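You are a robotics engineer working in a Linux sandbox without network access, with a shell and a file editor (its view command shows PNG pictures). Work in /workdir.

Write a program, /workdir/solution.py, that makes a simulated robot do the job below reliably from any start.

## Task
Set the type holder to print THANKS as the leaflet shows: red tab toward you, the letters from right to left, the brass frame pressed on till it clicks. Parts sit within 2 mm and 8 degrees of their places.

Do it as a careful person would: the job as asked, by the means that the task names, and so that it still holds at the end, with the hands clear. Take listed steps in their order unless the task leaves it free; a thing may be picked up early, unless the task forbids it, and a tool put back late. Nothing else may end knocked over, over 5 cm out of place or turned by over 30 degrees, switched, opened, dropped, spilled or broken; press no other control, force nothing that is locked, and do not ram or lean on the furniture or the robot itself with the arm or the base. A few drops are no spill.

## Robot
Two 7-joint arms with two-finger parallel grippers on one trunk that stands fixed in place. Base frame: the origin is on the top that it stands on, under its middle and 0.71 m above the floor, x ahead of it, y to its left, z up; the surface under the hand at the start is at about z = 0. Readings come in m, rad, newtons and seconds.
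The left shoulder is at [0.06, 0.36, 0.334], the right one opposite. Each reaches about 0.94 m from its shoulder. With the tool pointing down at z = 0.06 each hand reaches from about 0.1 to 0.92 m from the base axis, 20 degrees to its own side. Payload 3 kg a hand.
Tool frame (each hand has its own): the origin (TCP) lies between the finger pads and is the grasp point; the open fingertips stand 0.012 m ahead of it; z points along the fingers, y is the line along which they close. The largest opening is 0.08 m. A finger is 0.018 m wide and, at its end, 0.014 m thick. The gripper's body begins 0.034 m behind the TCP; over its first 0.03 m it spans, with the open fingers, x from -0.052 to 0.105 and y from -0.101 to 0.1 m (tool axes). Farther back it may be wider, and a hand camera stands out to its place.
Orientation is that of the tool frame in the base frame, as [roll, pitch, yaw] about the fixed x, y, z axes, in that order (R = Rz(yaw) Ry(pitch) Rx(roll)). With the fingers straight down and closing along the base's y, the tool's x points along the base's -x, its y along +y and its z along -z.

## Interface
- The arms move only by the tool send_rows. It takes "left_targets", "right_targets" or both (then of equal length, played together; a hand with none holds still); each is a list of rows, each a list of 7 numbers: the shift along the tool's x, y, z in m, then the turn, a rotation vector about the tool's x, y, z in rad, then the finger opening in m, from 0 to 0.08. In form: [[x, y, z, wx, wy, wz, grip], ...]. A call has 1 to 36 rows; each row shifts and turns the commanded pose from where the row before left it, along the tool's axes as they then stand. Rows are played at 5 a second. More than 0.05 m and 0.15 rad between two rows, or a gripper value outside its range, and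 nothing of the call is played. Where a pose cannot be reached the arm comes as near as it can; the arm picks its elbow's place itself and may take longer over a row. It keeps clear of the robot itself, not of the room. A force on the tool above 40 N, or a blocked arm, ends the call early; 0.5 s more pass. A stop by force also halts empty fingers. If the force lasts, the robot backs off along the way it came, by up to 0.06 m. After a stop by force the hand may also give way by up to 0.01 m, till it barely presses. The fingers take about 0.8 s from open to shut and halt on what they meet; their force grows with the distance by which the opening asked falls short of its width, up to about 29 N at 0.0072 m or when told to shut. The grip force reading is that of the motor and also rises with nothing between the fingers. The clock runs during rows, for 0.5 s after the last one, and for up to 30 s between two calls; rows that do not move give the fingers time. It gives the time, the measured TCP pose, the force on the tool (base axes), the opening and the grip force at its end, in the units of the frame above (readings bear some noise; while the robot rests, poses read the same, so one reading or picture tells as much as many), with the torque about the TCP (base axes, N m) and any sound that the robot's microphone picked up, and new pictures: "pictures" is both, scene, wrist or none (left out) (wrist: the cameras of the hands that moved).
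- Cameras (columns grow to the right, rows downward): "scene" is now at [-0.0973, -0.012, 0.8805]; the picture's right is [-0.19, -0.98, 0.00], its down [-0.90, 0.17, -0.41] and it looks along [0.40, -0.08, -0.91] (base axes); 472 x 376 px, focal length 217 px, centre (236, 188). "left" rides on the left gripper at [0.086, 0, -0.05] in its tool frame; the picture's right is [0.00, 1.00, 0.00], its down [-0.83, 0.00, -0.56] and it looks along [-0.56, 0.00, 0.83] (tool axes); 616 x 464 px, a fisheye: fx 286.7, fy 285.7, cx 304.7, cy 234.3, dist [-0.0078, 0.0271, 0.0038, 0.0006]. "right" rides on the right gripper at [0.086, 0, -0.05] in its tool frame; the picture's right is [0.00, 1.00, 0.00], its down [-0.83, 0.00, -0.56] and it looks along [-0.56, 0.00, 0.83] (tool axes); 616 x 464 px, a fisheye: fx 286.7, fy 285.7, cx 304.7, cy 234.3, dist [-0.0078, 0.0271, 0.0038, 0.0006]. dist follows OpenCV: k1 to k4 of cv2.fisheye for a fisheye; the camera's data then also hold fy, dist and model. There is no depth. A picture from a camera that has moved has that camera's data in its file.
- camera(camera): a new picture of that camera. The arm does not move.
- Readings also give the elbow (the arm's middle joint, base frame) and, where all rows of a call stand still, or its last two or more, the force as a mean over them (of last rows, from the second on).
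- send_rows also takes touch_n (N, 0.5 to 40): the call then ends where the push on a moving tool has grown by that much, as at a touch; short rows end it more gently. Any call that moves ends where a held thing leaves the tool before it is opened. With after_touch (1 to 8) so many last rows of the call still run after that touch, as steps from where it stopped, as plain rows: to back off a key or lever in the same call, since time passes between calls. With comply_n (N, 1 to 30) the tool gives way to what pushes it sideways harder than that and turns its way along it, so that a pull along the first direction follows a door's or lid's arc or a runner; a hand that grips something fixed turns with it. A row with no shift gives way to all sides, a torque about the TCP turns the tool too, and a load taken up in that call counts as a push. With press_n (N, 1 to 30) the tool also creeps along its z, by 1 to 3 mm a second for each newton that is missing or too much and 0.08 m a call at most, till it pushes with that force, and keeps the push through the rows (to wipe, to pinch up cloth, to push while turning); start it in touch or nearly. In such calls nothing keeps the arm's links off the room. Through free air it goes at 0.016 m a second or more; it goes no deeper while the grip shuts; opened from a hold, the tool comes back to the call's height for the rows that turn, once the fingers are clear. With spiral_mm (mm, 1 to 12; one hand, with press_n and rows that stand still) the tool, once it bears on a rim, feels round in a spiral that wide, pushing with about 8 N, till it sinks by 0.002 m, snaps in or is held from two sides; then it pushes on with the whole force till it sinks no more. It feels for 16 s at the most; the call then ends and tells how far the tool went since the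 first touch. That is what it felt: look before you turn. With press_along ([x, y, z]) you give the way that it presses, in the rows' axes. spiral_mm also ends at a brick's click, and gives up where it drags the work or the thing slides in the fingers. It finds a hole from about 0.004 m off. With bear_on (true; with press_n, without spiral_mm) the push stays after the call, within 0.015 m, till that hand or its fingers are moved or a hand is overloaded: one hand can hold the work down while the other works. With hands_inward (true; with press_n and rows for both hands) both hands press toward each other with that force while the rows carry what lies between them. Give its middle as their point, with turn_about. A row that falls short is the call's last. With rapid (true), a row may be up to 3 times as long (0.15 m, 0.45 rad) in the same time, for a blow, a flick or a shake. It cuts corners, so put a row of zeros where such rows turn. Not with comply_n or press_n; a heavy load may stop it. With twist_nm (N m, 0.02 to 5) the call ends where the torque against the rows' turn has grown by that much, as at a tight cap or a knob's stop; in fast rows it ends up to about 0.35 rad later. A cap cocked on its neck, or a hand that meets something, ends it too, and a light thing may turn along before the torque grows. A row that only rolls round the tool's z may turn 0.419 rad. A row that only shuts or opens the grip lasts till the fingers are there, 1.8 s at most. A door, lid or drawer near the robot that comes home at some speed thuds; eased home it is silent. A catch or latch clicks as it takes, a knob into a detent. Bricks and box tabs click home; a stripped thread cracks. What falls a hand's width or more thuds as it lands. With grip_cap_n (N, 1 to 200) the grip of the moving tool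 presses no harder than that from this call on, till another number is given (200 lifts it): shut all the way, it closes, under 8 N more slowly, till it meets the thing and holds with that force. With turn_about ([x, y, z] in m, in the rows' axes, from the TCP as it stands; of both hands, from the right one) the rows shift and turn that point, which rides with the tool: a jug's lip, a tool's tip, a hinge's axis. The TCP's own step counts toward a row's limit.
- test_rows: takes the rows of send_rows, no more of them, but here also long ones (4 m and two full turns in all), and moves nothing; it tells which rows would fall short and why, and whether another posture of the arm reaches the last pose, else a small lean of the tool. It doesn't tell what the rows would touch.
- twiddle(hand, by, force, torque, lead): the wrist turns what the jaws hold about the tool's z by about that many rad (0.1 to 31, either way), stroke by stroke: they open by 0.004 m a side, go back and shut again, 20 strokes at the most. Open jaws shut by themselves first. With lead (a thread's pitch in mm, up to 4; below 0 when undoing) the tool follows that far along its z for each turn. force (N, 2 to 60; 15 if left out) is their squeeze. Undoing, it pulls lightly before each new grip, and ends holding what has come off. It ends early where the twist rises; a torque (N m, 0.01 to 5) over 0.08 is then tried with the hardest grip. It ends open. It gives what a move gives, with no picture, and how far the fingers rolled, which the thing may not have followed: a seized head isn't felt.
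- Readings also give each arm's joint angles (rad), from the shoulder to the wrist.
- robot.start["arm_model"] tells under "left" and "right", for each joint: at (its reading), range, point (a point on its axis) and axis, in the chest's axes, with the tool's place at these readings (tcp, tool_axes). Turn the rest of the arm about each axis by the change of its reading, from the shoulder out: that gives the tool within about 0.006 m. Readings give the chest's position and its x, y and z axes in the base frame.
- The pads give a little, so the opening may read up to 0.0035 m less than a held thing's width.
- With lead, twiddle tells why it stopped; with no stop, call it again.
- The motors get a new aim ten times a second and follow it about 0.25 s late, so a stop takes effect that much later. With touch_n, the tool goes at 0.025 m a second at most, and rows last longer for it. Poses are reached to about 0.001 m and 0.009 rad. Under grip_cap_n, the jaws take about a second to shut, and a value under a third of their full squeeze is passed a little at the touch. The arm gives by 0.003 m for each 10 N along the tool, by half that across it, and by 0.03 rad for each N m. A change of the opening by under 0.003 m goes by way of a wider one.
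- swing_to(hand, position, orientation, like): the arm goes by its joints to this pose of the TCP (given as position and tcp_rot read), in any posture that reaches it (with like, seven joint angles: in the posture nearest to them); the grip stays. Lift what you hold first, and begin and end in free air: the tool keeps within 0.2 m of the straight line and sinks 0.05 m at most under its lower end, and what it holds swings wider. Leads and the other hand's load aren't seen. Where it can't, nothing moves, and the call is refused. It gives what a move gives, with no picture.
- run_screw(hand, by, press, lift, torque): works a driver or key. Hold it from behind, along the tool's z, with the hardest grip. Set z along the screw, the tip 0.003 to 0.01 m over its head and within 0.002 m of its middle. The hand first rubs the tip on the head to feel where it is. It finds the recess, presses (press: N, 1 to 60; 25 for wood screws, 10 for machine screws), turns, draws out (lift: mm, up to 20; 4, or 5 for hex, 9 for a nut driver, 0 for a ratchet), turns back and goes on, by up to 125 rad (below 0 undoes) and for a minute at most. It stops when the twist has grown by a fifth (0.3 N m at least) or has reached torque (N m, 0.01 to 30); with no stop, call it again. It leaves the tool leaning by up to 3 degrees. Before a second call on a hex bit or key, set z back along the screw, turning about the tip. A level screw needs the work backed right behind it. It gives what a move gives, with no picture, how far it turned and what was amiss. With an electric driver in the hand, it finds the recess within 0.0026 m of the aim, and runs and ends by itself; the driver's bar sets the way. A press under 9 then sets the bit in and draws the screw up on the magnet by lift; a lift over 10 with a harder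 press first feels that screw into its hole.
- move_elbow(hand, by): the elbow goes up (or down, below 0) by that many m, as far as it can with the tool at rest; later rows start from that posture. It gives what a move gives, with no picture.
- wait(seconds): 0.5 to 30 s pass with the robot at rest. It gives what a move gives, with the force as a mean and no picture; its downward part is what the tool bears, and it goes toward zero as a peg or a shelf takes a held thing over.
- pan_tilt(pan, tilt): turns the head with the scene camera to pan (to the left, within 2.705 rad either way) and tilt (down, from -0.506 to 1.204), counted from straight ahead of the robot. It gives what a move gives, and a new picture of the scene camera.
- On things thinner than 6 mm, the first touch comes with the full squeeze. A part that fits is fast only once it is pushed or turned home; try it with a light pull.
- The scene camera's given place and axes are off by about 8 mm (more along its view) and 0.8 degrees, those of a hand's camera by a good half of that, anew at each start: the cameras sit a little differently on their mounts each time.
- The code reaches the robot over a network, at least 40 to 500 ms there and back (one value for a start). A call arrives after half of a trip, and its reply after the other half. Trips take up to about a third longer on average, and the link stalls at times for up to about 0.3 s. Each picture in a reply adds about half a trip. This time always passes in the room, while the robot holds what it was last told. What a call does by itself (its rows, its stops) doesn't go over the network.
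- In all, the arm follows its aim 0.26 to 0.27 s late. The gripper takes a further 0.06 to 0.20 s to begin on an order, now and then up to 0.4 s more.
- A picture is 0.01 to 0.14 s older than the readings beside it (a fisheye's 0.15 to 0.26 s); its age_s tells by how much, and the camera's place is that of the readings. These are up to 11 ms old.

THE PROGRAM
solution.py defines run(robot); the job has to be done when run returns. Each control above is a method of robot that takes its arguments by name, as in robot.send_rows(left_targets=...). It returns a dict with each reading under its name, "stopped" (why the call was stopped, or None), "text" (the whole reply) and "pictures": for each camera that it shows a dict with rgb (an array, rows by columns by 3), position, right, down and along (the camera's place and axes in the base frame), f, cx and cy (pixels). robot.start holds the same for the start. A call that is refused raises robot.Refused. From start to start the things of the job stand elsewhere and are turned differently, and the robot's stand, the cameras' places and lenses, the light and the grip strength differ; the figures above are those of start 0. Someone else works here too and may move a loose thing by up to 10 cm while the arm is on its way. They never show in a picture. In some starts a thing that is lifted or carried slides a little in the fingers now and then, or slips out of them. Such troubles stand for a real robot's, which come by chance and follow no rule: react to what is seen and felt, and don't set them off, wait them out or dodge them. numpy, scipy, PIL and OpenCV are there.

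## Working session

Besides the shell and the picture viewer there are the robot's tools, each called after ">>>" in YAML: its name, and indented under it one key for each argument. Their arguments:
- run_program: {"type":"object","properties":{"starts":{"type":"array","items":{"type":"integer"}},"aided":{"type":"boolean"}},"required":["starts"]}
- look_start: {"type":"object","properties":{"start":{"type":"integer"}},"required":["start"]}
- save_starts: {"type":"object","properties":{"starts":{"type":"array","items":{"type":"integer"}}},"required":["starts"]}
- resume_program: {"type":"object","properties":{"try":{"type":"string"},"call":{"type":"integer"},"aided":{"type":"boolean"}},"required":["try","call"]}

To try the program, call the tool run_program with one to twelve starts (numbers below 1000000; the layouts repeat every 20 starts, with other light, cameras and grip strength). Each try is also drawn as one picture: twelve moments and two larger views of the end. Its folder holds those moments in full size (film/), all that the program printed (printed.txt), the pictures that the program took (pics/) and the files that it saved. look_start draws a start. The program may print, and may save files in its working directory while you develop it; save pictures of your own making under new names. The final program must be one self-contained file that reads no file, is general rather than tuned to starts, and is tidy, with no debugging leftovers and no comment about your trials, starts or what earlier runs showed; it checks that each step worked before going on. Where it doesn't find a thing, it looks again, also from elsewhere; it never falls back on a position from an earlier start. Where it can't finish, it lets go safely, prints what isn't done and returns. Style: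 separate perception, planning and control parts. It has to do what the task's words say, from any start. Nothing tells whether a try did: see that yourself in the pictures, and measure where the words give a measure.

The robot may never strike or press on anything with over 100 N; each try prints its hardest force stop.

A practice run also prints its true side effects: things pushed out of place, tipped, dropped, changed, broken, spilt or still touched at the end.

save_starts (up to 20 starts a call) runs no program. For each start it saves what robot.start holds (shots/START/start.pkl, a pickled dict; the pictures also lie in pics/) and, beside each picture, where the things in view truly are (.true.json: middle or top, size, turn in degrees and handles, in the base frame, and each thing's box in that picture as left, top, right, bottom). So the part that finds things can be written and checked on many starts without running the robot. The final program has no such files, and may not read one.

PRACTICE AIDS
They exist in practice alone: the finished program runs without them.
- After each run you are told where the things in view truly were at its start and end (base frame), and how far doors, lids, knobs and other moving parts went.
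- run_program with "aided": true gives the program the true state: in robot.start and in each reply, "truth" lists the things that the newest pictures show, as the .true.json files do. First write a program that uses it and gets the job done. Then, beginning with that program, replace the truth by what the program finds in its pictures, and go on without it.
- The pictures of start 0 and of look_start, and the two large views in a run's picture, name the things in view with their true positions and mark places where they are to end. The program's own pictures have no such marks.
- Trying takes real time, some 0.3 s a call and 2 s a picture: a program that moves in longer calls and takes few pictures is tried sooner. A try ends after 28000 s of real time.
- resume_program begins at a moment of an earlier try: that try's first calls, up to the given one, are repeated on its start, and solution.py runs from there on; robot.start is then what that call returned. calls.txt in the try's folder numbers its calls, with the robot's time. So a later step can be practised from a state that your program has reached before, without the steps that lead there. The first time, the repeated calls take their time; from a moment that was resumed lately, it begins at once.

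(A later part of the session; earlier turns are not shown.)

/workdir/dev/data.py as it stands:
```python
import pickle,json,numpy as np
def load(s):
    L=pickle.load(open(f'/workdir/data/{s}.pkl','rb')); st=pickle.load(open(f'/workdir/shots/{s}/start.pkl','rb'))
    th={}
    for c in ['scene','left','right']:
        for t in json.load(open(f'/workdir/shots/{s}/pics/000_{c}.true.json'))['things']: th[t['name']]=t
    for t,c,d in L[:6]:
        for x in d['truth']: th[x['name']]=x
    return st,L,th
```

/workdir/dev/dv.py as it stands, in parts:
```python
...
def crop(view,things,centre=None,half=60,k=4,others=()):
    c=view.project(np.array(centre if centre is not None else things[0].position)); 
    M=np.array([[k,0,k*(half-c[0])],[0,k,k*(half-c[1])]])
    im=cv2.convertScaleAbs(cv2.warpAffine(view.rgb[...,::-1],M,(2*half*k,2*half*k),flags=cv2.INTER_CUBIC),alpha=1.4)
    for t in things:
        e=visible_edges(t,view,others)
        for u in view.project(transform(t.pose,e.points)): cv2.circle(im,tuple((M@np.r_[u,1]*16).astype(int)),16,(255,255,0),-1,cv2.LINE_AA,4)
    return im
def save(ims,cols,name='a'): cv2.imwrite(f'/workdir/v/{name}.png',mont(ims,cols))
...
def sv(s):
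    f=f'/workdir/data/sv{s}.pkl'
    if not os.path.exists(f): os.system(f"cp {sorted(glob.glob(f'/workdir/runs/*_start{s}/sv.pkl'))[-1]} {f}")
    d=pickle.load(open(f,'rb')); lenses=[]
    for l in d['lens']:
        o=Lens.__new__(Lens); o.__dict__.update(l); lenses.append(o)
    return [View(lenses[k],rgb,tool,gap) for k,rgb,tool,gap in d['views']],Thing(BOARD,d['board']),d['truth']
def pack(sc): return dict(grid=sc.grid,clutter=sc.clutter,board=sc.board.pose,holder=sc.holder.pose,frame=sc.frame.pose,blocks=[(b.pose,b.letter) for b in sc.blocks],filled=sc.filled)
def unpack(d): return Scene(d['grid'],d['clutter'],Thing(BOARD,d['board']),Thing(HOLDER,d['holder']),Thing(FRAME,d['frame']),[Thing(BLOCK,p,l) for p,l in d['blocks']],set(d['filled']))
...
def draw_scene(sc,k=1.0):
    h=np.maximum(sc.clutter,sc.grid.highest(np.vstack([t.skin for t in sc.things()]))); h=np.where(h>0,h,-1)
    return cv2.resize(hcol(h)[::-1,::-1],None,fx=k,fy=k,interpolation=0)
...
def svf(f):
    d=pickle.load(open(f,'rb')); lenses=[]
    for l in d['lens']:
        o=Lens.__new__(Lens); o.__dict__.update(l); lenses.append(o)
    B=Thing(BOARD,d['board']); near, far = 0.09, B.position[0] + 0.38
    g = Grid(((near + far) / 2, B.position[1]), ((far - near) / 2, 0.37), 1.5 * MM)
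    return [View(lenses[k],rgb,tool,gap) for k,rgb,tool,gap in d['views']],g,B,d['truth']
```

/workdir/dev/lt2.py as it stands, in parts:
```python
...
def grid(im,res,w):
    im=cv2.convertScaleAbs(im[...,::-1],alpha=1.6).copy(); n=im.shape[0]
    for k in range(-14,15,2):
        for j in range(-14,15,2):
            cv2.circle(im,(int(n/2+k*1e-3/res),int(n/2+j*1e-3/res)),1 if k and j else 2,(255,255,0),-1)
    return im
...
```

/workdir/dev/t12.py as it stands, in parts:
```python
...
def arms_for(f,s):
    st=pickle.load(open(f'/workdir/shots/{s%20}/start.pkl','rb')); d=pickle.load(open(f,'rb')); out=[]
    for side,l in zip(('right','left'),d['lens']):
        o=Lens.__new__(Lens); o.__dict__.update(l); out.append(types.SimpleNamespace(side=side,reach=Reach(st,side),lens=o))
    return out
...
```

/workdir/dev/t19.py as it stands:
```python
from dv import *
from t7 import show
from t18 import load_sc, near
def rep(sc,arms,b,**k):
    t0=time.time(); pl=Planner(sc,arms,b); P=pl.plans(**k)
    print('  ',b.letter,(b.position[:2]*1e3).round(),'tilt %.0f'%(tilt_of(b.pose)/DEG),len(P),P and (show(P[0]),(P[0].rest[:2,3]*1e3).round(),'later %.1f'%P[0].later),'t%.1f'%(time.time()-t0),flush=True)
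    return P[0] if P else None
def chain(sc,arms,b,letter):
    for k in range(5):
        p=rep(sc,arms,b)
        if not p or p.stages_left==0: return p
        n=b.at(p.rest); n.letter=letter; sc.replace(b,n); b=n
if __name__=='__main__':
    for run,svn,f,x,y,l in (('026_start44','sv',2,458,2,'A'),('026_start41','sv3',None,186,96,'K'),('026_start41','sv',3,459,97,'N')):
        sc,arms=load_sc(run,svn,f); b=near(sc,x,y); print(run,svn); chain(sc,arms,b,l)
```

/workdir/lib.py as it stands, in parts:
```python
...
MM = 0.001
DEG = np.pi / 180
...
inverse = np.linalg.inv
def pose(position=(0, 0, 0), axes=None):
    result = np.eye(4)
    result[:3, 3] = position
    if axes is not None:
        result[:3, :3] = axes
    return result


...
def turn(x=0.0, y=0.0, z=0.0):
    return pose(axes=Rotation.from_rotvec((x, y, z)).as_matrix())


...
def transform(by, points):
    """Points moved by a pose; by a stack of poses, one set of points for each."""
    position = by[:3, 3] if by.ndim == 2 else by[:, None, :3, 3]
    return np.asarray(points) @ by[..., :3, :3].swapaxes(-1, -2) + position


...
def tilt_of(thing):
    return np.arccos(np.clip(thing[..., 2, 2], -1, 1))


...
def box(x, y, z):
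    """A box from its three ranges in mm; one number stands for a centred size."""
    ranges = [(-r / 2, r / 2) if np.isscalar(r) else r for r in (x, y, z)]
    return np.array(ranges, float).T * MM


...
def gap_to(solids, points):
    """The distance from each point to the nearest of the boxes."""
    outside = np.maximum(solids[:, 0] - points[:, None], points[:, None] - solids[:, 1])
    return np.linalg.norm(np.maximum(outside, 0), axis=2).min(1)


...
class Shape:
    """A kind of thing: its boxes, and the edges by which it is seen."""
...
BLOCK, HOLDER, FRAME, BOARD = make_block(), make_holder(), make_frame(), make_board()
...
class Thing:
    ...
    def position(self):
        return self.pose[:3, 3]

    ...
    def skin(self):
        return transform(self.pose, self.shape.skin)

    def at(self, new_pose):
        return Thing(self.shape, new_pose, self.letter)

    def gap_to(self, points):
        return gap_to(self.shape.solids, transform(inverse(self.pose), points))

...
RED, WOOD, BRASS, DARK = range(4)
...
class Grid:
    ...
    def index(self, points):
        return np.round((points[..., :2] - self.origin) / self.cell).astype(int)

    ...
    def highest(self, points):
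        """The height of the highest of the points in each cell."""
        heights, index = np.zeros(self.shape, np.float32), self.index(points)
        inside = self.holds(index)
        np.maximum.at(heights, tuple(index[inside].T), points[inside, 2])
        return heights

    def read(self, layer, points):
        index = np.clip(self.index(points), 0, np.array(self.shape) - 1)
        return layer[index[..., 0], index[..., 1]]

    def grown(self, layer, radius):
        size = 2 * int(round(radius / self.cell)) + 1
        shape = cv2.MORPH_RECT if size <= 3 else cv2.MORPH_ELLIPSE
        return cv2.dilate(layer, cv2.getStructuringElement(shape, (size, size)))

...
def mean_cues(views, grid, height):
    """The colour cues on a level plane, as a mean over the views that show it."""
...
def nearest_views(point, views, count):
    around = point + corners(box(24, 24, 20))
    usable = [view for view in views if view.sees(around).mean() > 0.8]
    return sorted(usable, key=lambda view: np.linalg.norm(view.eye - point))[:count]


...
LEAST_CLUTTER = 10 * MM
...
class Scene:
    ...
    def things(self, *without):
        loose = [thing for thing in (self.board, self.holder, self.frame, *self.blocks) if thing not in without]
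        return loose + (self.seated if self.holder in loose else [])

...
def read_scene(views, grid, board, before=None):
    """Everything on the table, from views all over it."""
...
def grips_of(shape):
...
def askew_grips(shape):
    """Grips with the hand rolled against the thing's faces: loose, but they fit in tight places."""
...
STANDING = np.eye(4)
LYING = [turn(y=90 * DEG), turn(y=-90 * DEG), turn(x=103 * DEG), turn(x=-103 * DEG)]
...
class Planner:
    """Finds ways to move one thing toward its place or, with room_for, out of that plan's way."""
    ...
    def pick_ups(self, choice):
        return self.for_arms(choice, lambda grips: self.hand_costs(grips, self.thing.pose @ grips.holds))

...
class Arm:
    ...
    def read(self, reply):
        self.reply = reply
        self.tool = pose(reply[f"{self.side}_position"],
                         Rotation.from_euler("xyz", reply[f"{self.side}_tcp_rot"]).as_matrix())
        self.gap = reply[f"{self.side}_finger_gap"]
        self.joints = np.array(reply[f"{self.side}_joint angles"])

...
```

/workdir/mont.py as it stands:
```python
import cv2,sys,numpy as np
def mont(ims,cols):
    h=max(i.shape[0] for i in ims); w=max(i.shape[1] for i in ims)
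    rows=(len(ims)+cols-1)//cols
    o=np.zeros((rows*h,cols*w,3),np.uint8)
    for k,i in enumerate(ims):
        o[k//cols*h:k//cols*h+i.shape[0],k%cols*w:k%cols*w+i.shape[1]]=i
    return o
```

```bash
cd /workdir/dev; export OMP_NUM_THREADS=1; cat t24.py; cat > t31.py <<'E'
from dv import *
import sys
f=sys.argv[1]; p=np.array(eval(sys.argv[2]))
V,g,B,tr=svf(f)
sc=read_scene(V,g,B)
pickle.dump(pack(sc),open('/tmp/sc.pkl','wb'))
b=min(sc.blocks,key=lambda b:np.linalg.norm(b.position-p)); print(b.pose,b.letter)
ims=[crop(v,[b],half=70,k=3) for v in nearest_views(b.position,V,5)]
im=draw_scene(sc,1); i=sc.grid.index(b.position); i=np.array(sc.grid.shape)-1-i
ims.append(cv2.resize(np.pad(im,((70,70),(70,70),(0,0)))[i[0]:i[0]+140,i[1]:i[1]+140],(420,420),interpolation=0))
save(ims,3)
E
ls ../runs/041_start98/*.pkl | grep sv | head -3; python t31.py ../runs/041_start98/sv2.pkl "[.412,-.177,.013]"
```

```text
from dv import *
from t12 import arms_for
from t19 import chain
for k in (2,3,4,5,6):
    f=f'/workdir/runs/034_start60/sv{k}.pkl'
    V,g,B,T=svf(f)
    _fb=find_block
    def fb(seed,*a):
        r=_fb(seed,*a); print('   seed',(seed*1e3).round(),'%.2f'%r[0],r[1] and (r[1].letter,(r[1].position*1e3).round(),round(tilt_of(r[1].pose)/DEG))); return r
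    lib.find_block=fb
    sc=read_scene(V,g,B); print([(b.letter,(b.position*1e3).round()) for b in sc.blocks])
    S=[b for b in sc.blocks if b.letter=='S']
    if S: 
        im=draw_scene(sc,1.5); cv2.imwrite('/workdir/v/b.png',im); chain(sc,arms_for(f,60),S[0],'S')
../runs/041_start98/sv.pkl
../runs/041_start98/sv10.pkl
../runs/041_start98/sv11.pkl
[[-0.88   0.101  0.465  0.412]
 [ 0.476  0.176  0.862 -0.177]
 [ 0.005  0.979 -0.202  0.013]
 [ 0.     0.     0.     1.   ]] None
```

View /workdir/v/a.png

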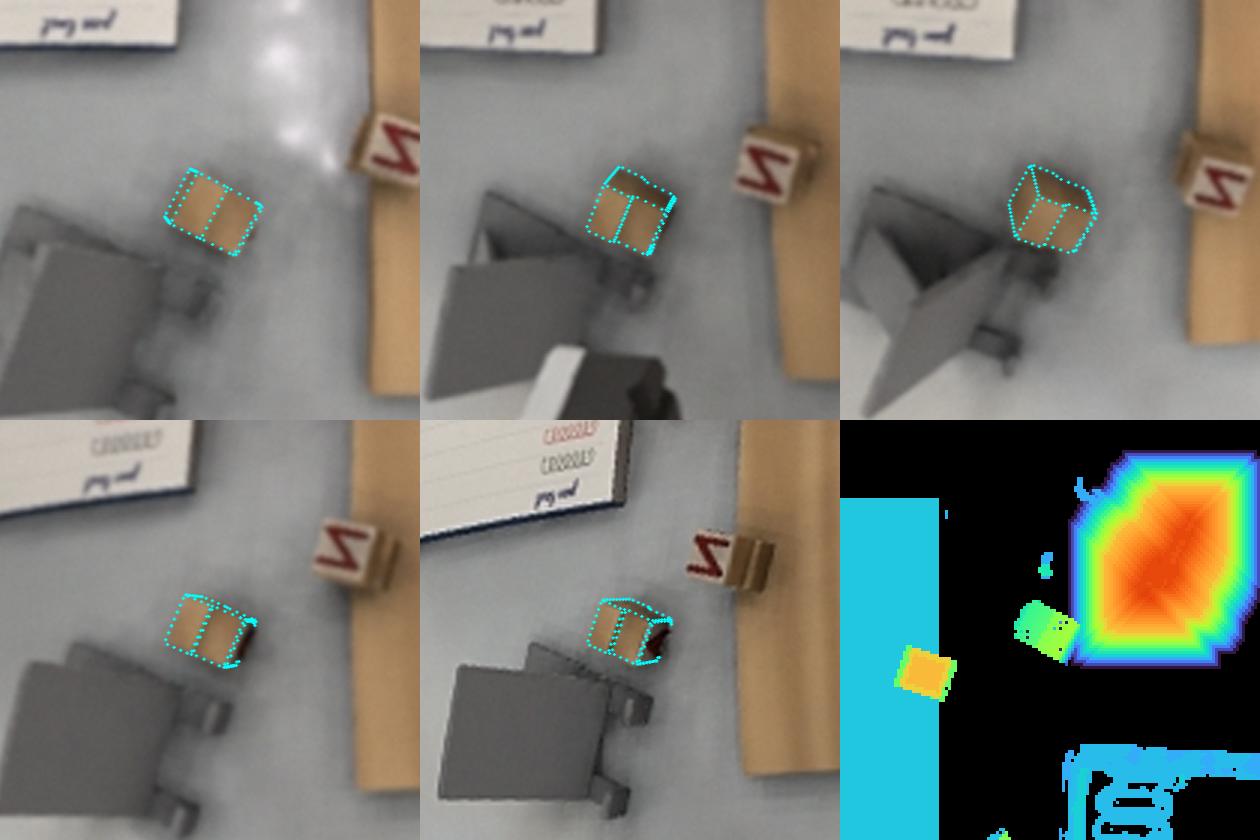

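```bash
cd /workdir/dev; cat t19.py | head -60; sed -n 1,40p t12.py; ls ../data | head -100 | tr '\n' ' '
```

```text
from dv import *
from t7 import show
from t18 import load_sc, near
def rep(sc,arms,b,**k):
    t0=time.time(); pl=Planner(sc,arms,b); P=pl.plans(**k)
    print('  ',b.letter,(b.position[:2]*1e3).round(),'tilt %.0f'%(tilt_of(b.pose)/DEG),len(P),P and (show(P[0]),(P[0].rest[:2,3]*1e3).round(),'later %.1f'%P[0].later),'t%.1f'%(time.time()-t0),flush=True)
    return P[0] if P else None
def chain(sc,arms,b,letter):
    for k in range(5):
        p=rep(sc,arms,b)
        if not p or p.stages_left==0: return p
        n=b.at(p.rest); n.letter=letter; sc.replace(b,n); b=n
if __name__=='__main__':
    for run,svn,f,x,y,l in (('026_start44','sv',2,458,2,'A'),('026_start41','sv3',None,186,96,'K'),('026_start41','sv',3,459,97,'N')):
        sc,arms=load_sc(run,svn,f); b=near(sc,x,y); print(run,svn); chain(sc,arms,b,l)
from dv import *
from t7 import show
import types
def arms_for(f,s):
    st=pickle.load(open(f'/workdir/shots/{s%20}/start.pkl','rb')); d=pickle.load(open(f,'rb')); out=[]
    for side,l in zip(('right','left'),d['lens']):
        o=Lens.__new__(Lens); o.__dict__.update(l); out.append(types.SimpleNamespace(side=side,reach=Reach(st,side),lens=o))
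    return out
if __name__=='__main__':
    sc=unpack(pickle.load(open('/workdir/data/sc_017_start16_sv3.pkl','rb'))); arms=arms_for('/workdir/runs/017_start16/sv5.pkl',16)
    b=next(b for b in sc.blocks if tilt_of(b.pose)>1 and b.position[1]<0)
    for n in (9,16,20,30,40):
        d=rec('017_start16',n); t=find_again(d['thing'],d['view'],d['others'],*d['a'],**d['k']); t.letter='H'; sc.replace(b,t); b=t
        pl=Planner(sc,arms,b); seats=seats_for(sc.holder,b)
        P=pl.block_onto_board(b.pose,STANDING); print(n,b.position,[(show(p),pl.leads_on(p,seats)) for p in P[:2]])
        P=pl.block_onto_board(d['thing'].pose,STANDING); print('  planned',d['thing'].position,[(show(p),pl.leads_on(p,seats)) for p in P[:2]])
    print([(x.letter,x.position) for x in sc.blocks])
    a=draw_scene(sc,1.5); b=draw_scene(unpack(pickle.load(open('/workdir/data/sc_017_start16_sv5.pkl','rb'))),1.5)
    save([a,cv2.resize(b,a.shape[1::-1])],2)
0.pkl 1.pkl 10.pkl 11.pkl 12.pkl 13.pkl 14.pkl 15.pkl 16.pkl 17.pkl 18.pkl 19.pkl 2.pkl 3.pkl 4.pkl 5.pkl 6.pkl 7.pkl 8.pkl 9.pkl blk0.pkl blk1.pkl blk10.pkl blk11.pkl blk12.pkl blk13.pkl blk14.pkl blk15.pkl blk16.pkl blk17.pkl blk18.pkl blk19.pkl blk2.pkl blk3.pkl blk4.pkl blk5.pkl blk6.pkl blk7.pkl blk8.pkl blk9.pkl cal0.pkl cal1.pkl cal10.pkl cal11.pkl cal12.pkl cal13.pkl cal14.pkl cal15.pkl cal16.pkl cal17.pkl cal18.pkl cal19.pkl cal2.pkl cal3.pkl cal4.pkl cal5.pkl cal6.pkl cal7.pkl cal8.pkl cal9.pkl ep_021_start24_sv.pkl ep_021_start26_sv.pkl ep_021_start27_sv.pkl ep_021_start28_sv.pkl ep_021_start30_sv.pkl ep_021_start34_sv.pkl ep_021_start35_sv.pkl ep_021_start38_sv.pkl ep_021_start39_sv.pkl ep_026_start40_sv.pkl ep_026_start41_sv.pkl ep_026_start42_sv.pkl ep_026_start43_sv.pkl ep_026_start44_sv.pkl ep_026_start45_sv.pkl ep_026_start49_sv.pkl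 ep_026_start51_sv.pkl ep_026_start52_sv.pkl ep_026_start53_sv.pkl ep_026_start56_sv.pkl ep_026_start59_sv.pkl ep_034_start60_sv.pkl ep_034_start60_sv2.pkl ep_034_start61_sv.pkl ep_034_start62_sv.pkl ep_034_start63_sv.pkl ep_034_start64_sv.pkl ep_034_start65_sv.pkl ep_034_start66_sv.pkl ep_034_start72_sv.pkl ep_034_start76_sv.pkl ep_034_start79_sv.pkl pts0.pkl pts1.pkl pts10.pkl pts11.pkl pts12.pkl pts13.pkl pts14.pkl pts15.pkl 
```

```bash
cd /workdir/dev; export OMP_NUM_THREADS=1; cat > t32.py <<'E'
from dv import *
import sys
# cache scenes with their stray points
_ch=lib.clutter_heights; _lh=lib.leaflet_heights; keep={}
def ch(p,g): keep['points']=p; return _ch(p,g)
def lh(*a): keep['leaflet']=_lh(*a); return keep['leaflet']
lib.clutter_heights=ch; lib.leaflet_heights=lh
for s in range(80+int(sys.argv[1]),100,2):
    f=glob.glob(f'/workdir/runs/04?_start{s}/sv.pkl')[0]
    V,g,B,tr=svf(f); sc=read_scene(V,g,B)
    pickle.dump(dict(sc=pack(sc),truth=tr,f=f,**keep),open(f'/workdir/data/full{s}.pkl','wb'))
    out=[]
    for b in sc.blocks:
        q=np.abs(transform(inverse(B.pose),b.position))[:2]-BOARD.solids[0,1,:2]
        st=tr.get('phone stand'); d=''
        if st:
            T=Thing(Shape('x',[box(*(np.array(st['size'])*1e3))],BOARD.edges),pose(st['centre'])@turn(z=st['yaw']*DEG)); d=T.gap_to(b.skin[::5]).min()*1e3
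        if q.max()>0: out.append(f"out{q.max()*1e3:.0f}"+(f"/st{d:.0f}" if d!='' and d<50 else ''))
    print(s,out,tr.get('phone stand',{}).get('size'),flush=True)
E
python t32.py 0 > /tmp/a0.txt & python t32.py 1 > /tmp/a1.txt; wait; sort /tmp/a0.txt /tmp/a1.txt
```

```text
80 ['out28', 'out63', 'out43', 'out39', 'out50'] [0.085, 0.06, 0.074]
81 ['out40', 'out26', 'out47', 'out33', 'out46'] [0.085, 0.06, 0.074]
82 ['out28', 'out27/st41', 'out44', 'out40'] [0.085, 0.06, 0.074]
83 ['out25/st14', 'out41', 'out22/st34'] [0.085, 0.06, 0.074]
84 ['out24', 'out60', 'out42', 'out38'] [0.085, 0.06, 0.074]
85 ['out24', 'out34', 'out21', 'out24'] [0.085, 0.06, 0.074]
86 ['out28', 'out43', 'out14'] [0.085, 0.06, 0.074]
87 ['out23', 'out28', 'out18/st39', 'out42'] [0.085, 0.06, 0.074]
88 ['out23', 'out41', 'out45', 'out33'] [0.085, 0.06, 0.074]
89 ['out33', 'out45', 'out13'] [0.085, 0.06, 0.074]
90 ['out9', 'out35', 'out24'] [0.085, 0.06, 0.074]
91 ['out19', 'out45', 'out25', 'out44'] [0.085, 0.06, 0.074]
92 ['out34/st7', 'out22', 'out39', 'out32'] [0.085, 0.06, 0.074]
93 ['out18', 'out28', 'out82', 'out67'] [0.085, 0.06, 0.074]
94 ['out40', 'out17', 'out62'] [0.085, 0.06, 0.074]
95 ['out29', 'out42', 'out19', 'out21'] [0.085, 0.06, 0.074]
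96 ['out30/st4', 'out60', 'out68', 'out54'] [0.085, 0.06, 0.074]
97 ['out69', 'out26', 'out23/st16'] [0.085, 0.06, 0.074]
98 ['out23/st12', 'out18', 'out29', 'out33'] [0.085, 0.06, 0.074]
99 ['out50', 'out43', 'out14/st35'] [0.085, 0.06, 0.074]
```

```bash
cd /workdir/dev; export OMP_NUM_THREADS=1; cat > t33.py <<'E'
from dv import *
from t12 import arms_for
import sys,copy
def stand_of(tr):
    st=tr['phone stand']; return Thing(Shape('x',[box(*(np.array(st['size'])*1e3))],BOARD.edges),pose(st['centre'])@turn(z=st['yaw']*DEG))
def raw_map(d,g):
    p=d['points']; company = cKDTree(p).query_ball_point(p, 5 * MM, return_length=True)
    p = p[company >= np.where(p[:, 2] > 20 * MM, 22, 8)]
    return np.maximum(d['leaflet'],g.highest(np.c_[p[:, :2], np.maximum(p[:, 2] + MM, LEAST_CLUTTER)]))
def samples(s,n):
    d=pickle.load(open(f'/workdir/data/full{s}.pkl','rb')); sc=unpack(d['sc']); rng=np.random.default_rng(s)
    raw=raw_map(d,sc.grid); occ=sc.grid.grown(np.maximum(raw,sc.grid.highest(np.vstack([t.skin for t in sc.things()]))),4*MM); st=stand_of(d['truth']); out=[]
    while len(out)<n:
        p=rng.uniform((-.1,-.225),(.21,.225)); u=rng.random()
        lie=STANDING if u<.6 else turn(x=np.pi) if u<.68 else LYING[rng.integers(4)]
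        R=turn(z=rng.uniform(0,6.3))@lie; b=Thing(BLOCK,R,'T'); w=sc.board.position[:2]+p
        b=b.at(pose([*w,-b.bottom])@R)
        if sc.grid.read(occ,b.skin).max()>0 or st.gap_to(b.skin[::5]).min()<4*MM: continue
        out.append(b)
    return d,sc,raw,st,out
if __name__=='__main__':
    res=[]
    for s in range(80+int(sys.argv[1]),100,2):
        d,sc,raw,st,bs=samples(s,25); arms=arms_for(d['f'],s); cl=sc.clutter
        for k,b in enumerate(bs):
            r=[]
            for m in (cl,raw):
                sc.clutter=m; pl=Planner(sc,arms,b)
                c=pl.pick_ups(grips_of(BLOCK)) or pl.pick_ups(askew_grips(BLOCK))
                r.append(min([g.costs.min() for g in c],default=np.inf))
                if r[0]<3: break
            res.append((s,k,r))
            if r[0]>=3: print(s,k,(b.position[:2]*1e3).round(),'rel',((b.position-sc.board.position)[:2]*1e3).round(),'tilt %.0f'%(tilt_of(b.pose)/DEG),np.round(r,1),'stand %.0f'%(st.gap_to(b.skin[::5]).min()*1e3),'leaflet',sc.grid.read(sc.grid.grown(d['leaflet'],.04),b.position).round(2),flush=True)
    print('n',len(res))
E
time (python t33.py 0 > /tmp/a0.txt & python t33.py 1 > /tmp/a1.txt; wait); sort /tmp/a0.txt /tmp/a1.txt
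```

```text
80 8 [ 363. -230.] rel [  93. -180.] tilt 0 [3.3 0.7] stand 12 leaflet 0.0
81 16 [ 346. -275.] rel [  72. -210.] tilt 180 [4.2 1.1] stand 9 leaflet 0.0
81 21 [ 463. -275.] rel [ 190. -210.] tilt 103 [4.1 3.1] stand 10 leaflet 0.0
82 22 [ 467. -162.] rel [ 183. -222.] tilt 103 [3.7 2.6] stand 7 leaflet 0.0
83 0 [ 476. -185.] rel [ 191. -145.] tilt 103 [inf inf] stand 56 leaflet 0.02
83 10 [ 360. -229.] rel [  76. -189.] tilt 0 [inf 0.8] stand 12 leaflet 0.0
83 18 [ 477. -175.] rel [ 193. -135.] tilt 90 [inf inf] stand 61 leaflet 0.06
83 22 [439. 165.] rel [155. 205.] tilt 103 [4.3 4.3] stand 374 leaflet 0.03
83 24 [ 306. -204.] rel [  21. -164.] tilt 90 [inf inf] stand 74 leaflet 0.0
83 4 [ 477. -257.] rel [ 193. -217.] tilt 90 [inf 1.9] stand 14 leaflet 0.0
85 12 [516. 178.] rel [181.  68.] tilt 180 [3.2 3.2] stand 248 leaflet 0.01
85 16 [411. -77.] rel [  77. -187.] tilt 103 [inf 0.2] stand 8 leaflet 0.0
85 22 [400. -98.] rel [  65. -207.] tilt 0 [3.1 0.5] stand 12 leaflet 0.0
86 24 [345. 222.] rel [ 61. 212.] tilt 90 [inf inf] stand 383 leaflet 0.0
88 2 [ 400. -211.] rel [  69. -216.] tilt 0 [inf 0.9] stand 8 leaflet 0.0
88 8 [497. 158.] rel [167. 153.] tilt 103 [4.6 4.6] stand 319 leaflet 0.0
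89 0 [510. 136.] rel [164. 136.] tilt 0 [inf inf] stand 300 leaflet 0.02
89 18 [ 405. -174.] rel [  59. -173.] tilt 103 [inf 3.7] stand 17 leaflet 0.0
90 11 [539. -54.] rel [204. -14.] tilt 103 [3.7 3.7] stand 176 leaflet 0.0
90 16 [ 398. -242.] rel [  63. -202.] tilt 103 [inf 1.5] stand 18 leaflet 0.0
91 14 [ 348. -211.] rel [  64. -221.] tilt 0 [4.6 0.4] stand 10 leaflet 0.0
91 2 [450. 224.] rel [166. 214.] tilt 103 [3.8 3.8] stand 383 leaflet 0.02
92 5 [521. -74.] rel [186. -84.] tilt 90 [inf inf] stand 106 leaflet 0.02
92 9 [508. 149.] rel [174. 138.] tilt 90 [inf inf] stand 310 leaflet 0.0
94 1 [527. 137.] rel [182. 140.] tilt 103 [3. 3.] stand 304 leaflet 0.03
94 11 [532. 116.] rel [187. 119.] tilt 103 [inf inf] stand 284 leaflet 0.04
94 13 [504. 143.] rel [159. 146.] tilt 103 [3.3 3.3] stand 303 leaflet 0.0
94 3 [358. 157.] rel [ 13. 159.] tilt 90 [inf inf] stand 323 leaflet 0.0
94 5 [370. 156.] rel [ 25. 158.] tilt 90 [inf inf] stand 320 leaflet 0.0
95 2 [ 502. -116.] rel [167. -26.] tilt 103 [inf inf] stand 151 leaflet 0.0
96 7 [ 341. -275.] rel [  69. -221.] tilt 103 [inf 5.7] stand 12 leaflet 0.0
97 18 [450. 214.] rel [165. 155.] tilt 90 [inf inf] stand 325 leaflet 0.0
97 6 [230. 210.] rel [-55. 151.] tilt 90 [3. 3.] stand 355 leaflet 0.0
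99 10 [ 525. -158.] rel [ 198. -160.] tilt 103 [3.1 3.1] stand 37 leaflet 0.0
99 12 [ 392. -217.] rel [  65. -219.] tilt 0 [inf 0.8] stand 11 leaflet 0.0
99 18 [492. 105.] rel [165. 103.] tilt 103 [inf inf] stand 264 leaflet 0.0
99 24 [536.  64.] rel [209.  62.] tilt 103 [3.7 3.7] stand 238 leaflet 0.03
99 5 [527.  43.] rel [199.  41.] tilt 90 [inf inf] stand 214 leaflet 0.01
n 250
n 250
real	1m16.126s
user	2m19.302s
sys	0m0.439s
```

```bash
cd /workdir/dev; export OMP_NUM_THREADS=1; cat > t34.py <<'E'
from t33 import *
ims=[]
for s,k in eval(sys.argv[1]):
    d,sc,raw,st,bs=samples(s,25); b=bs[k]; sc.blocks.append(b)
    im=draw_scene(sc,1); i=np.array(sc.grid.shape)-1-sc.grid.index(b.position)
    im=cv2.resize(np.pad(im,((60,60),(60,60),(0,0)))[i[0]:i[0]+120,i[1]:i[1]+120],(360,360),interpolation=0); cv2.putText(im,f'{s}/{k}',(5,20),0,.7,(255,255,255),2); ims.append(im)
save(ims,4)
E
python t34.py "[(83,0),(83,18),(83,24),(86,24),(89,0),(92,5),(92,9),(94,11),(94,3),(94,5),(95,2),(97,18),(99,18),(99,5),(96,7),(88,8)]"
```

```text
(no output)
```

View /workdir/v/a.png

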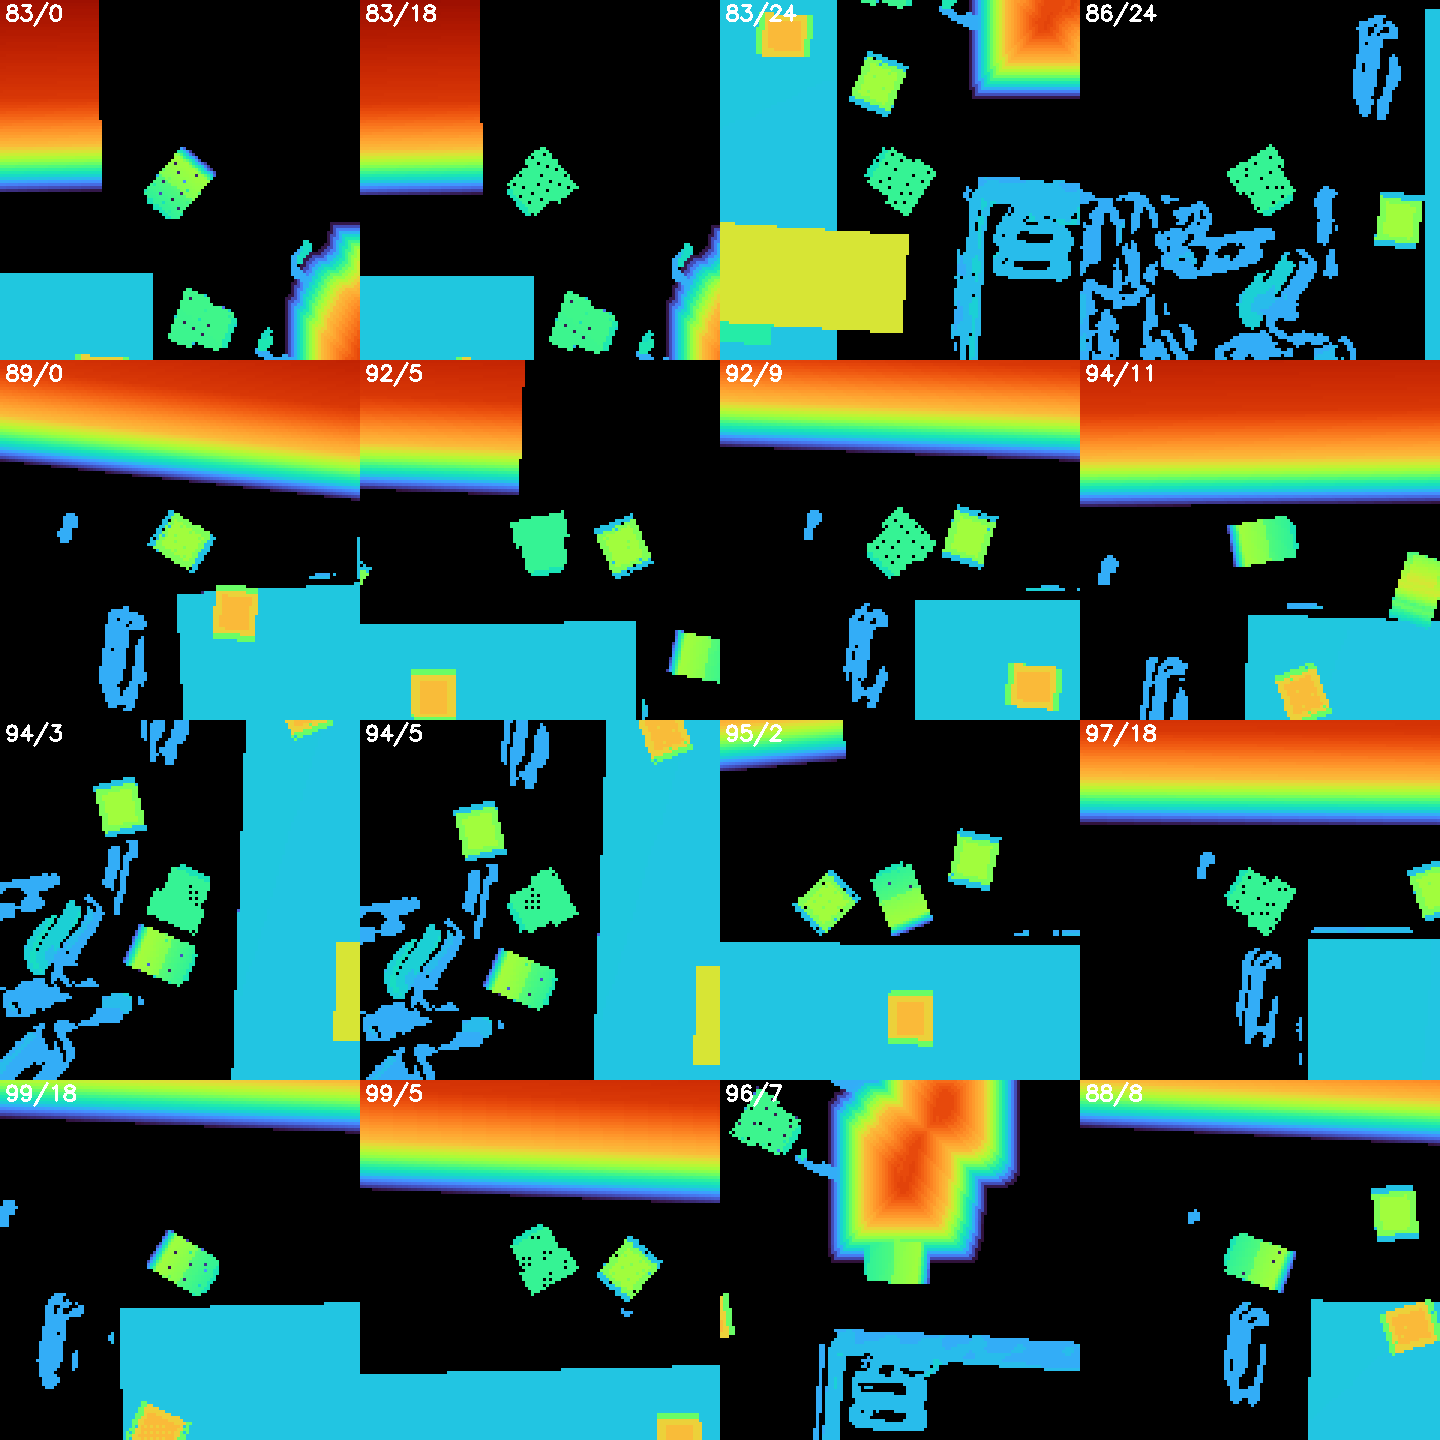

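```bash
cd /workdir/dev; export OMP_NUM_THREADS=1; cat > t35.py <<'E'
from t33 import *
ims=[]
for s in (80,83,85,92,96,98):
    d,sc,raw,st,bs=samples(s,0); g=sc.grid
    r=int(.03/g.cell); K=cv2.getStructuringElement(cv2.MORPH_ELLIPSE,(2*r+1,)*2)
    closed=np.maximum(raw,cv2.morphologyEx(np.where(raw>.016,raw,0).astype('f4'),cv2.MORPH_CLOSE,K))
    V,_,_,_=svf(d['f'])
    i=np.array(g.shape)-1-g.index(st.position); cut=lambda im:cv2.resize(np.pad(im,((55,55),(55,55),(0,0)))[i[0]:i[0]+110,i[1]:i[1]+110],(220,220),interpolation=0)
    for m in (sc.clutter,raw,closed):
        sc.clutter=m; ims.append(cut(draw_scene(sc,1)))
    v=nearest_views(st.position,V,1)[0]; ims.append(cv2.resize(crop(v,[],st.position,75,2),(220,220)))
save(ims,8)
E
python t35.py
```

```text
(no output)
```

View /workdir/v/a.png

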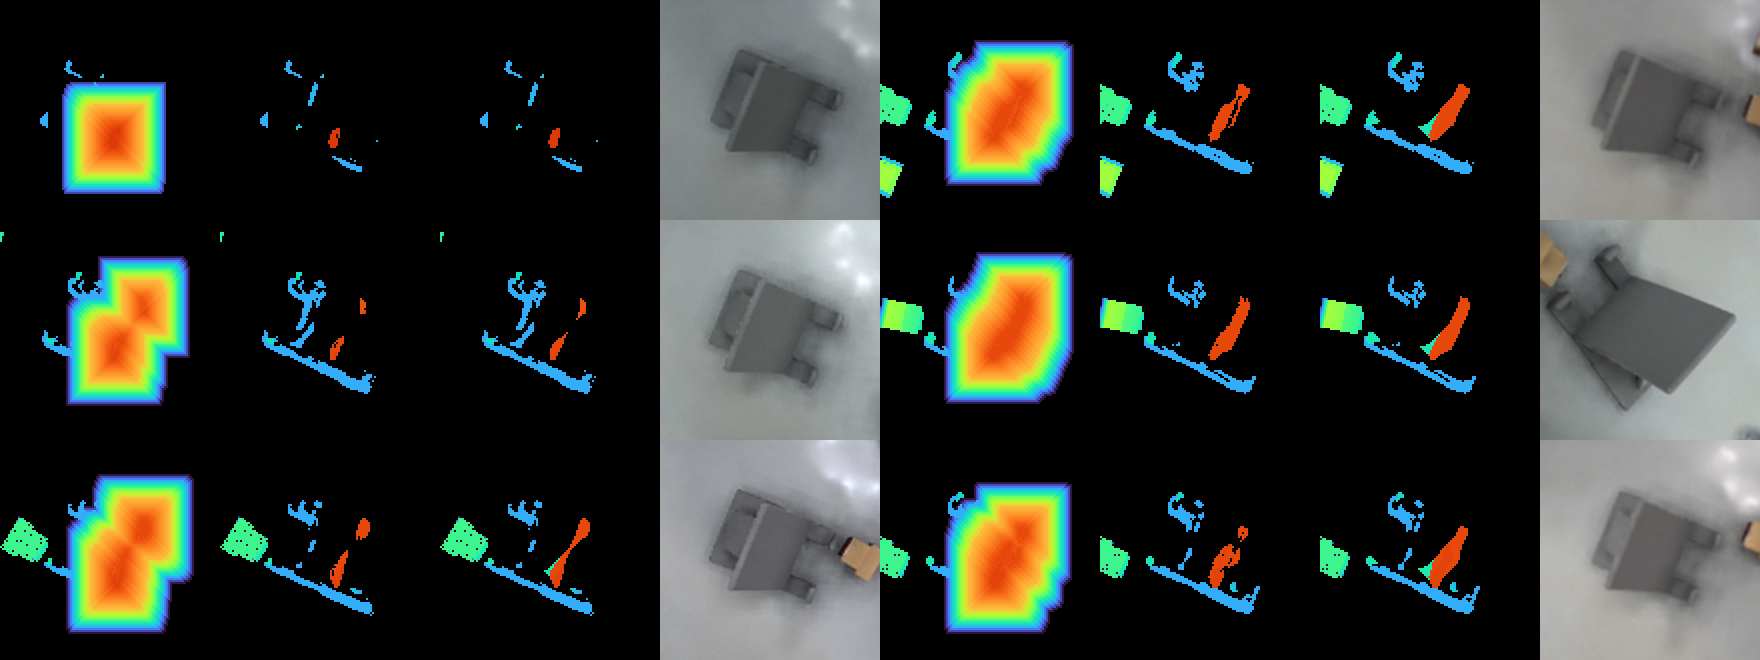

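```bash
cd /workdir/dev; export OMP_NUM_THREADS=1; cat ../src/f_stereo.py; cat > t35.py <<'E'
from t33 import *
ims=[]
for s in (80,83,85,92,96,98,81,99):
    d,sc,raw,st,bs=samples(s,0); g=sc.grid
    V,_,_,_=svf(d['f']); t0=time.time()
    tall=np.where((raw>.04)&(d['leaflet']==0),raw,0).astype('f4'); top=g.grown(tall,.06)
    out=[]
    D=[(z,mean_cues(V,g,z)[...,DARK]) for z in np.arange(4,top.max()*1e3,4)*MM]
    for th in (0.55,0.75):
        h=np.zeros(g.shape,'f4')
        for z,dk in D: h[(dk>th)&(top>z)]=z+.002
        out.append(np.maximum(h,raw))
    print(s,time.time()-t0,top.max())
    i=np.array(g.shape)-1-g.index(st.position); cut=lambda im:cv2.resize(np.pad(im,((55,55),(55,55),(0,0)))[i[0]:i[0]+110,i[1]:i[1]+110],(220,220),interpolation=0)
    for m in (sc.clutter,*out):
        sc.clutter=m; im=draw_scene(sc,1)
        c=np.array(g.shape)-1-g.index(transform(st.pose,st.shape.corners)); cv2.polylines(im,[cv2.convexHull(c[:,::-1].astype('i4'))],True,(255,255,255))
        ims.append(cut(im))
    v=nearest_views(st.position,V,1)[0]; ims.append(cv2.resize(crop(v,[],st.position,75,2),(220,220)))
save(ims,8)
E
python t35.py
```

```text
# =============================================================================
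# Perception: heights from several views
# =============================================================================
def fine_detail(view):
    """The picture's brightness without its soft shadows, and where it is shown."""
    light = np.log(view.rgb @ np.float32([0.25, 0.35, 0.4]) + 30)
    detail = cv2.GaussianBlur(light, (0, 0), 0.6) - cv2.GaussianBlur(light, (0, 0), 2.5)
    return np.dstack([detail, cv2.erode(view.shown, np.ones((5, 5)))])


def shared_edges(views, details, grid, height):
    """For each cell of a level plane, how well the views agree on an edge there."""
    total = energy = count = 0
    for view, detail in zip(views, details):
        light, shown = cv2.split(sample(detail, view.pixels_of(grid, height)))
        slope = np.stack([cv2.Sobel(light, -1, 1, 0), cv2.Sobel(light, -1, 0, 1)]) / 8
        slope *= shown / (cv2.magnitude(*slope) + 0.02)
        total, energy, count = total + slope, energy + (slope ** 2).sum(0), count + shown
    shared = ((total ** 2).sum(0) - energy) / np.maximum(count * (count - 1), 1)
    shared, energy = (cv2.GaussianBlur(layer, (0, 0), 1.2)
                      for layer in (shared, energy / np.maximum(count, 1)))
    return shared / (energy + 0.06) - 1.2 / np.maximum(count, 1) ** 1.5


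def edge_points(views, grid, heights):
    """Points in the room at which the views agree on an edge, and their colour cues."""
    details = [fine_detail(view) for view in views]
    scores = np.array([shared_edges(views, details, grid, height) for height in heights])
    peaks = (scores > 0.4) & (scores == ndimage.maximum_filter1d(scores, 5, axis=0))
    level, *index = np.nonzero(peaks)
    beside = np.max([scores[(np.clip(level + k, 0, len(heights) - 1), *index)] for k in (-3, 3)], 0)
    points, scores = grid.place(np.transpose(index), heights[level][:, None]), scores[peaks]

    # A pixel shows one point only: keep those that are the best along most of their rays.
    wins = votes = cues = 0
    for view in views:
        pixels = view.project(points)
        seen = sample(view.shown, pixels) > 0.5
        columns, rows = np.clip(np.round(pixels).astype(int), 0, np.array(view.lens.size) - 1).T
        best = np.zeros(view.shown.shape, np.float32)
        np.maximum.at(best, (rows, columns), scores)
        best = cv2.dilate(best, np.ones((3, 3)))
        wins, votes = wins + seen * (scores > best[rows, columns] - 0.12), votes + seen
        cues = cues + seen[:, None] * view.cues[rows, columns]
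    kept = (wins > 0.55 * votes) & (scores > beside + 0.2)
    return points[kept], cues[kept] / votes[kept, None]


80 1.7708399295806885 0.079
83 1.9847116470336914 0.076
85 2.766211986541748 0.124
92 3.075345993041992 0.127
96 2.165600538253784 0.112
98 1.582892656326294 0.076
81 1.4514696598052979 0.073
99 1.6262869834899902 0.076
```

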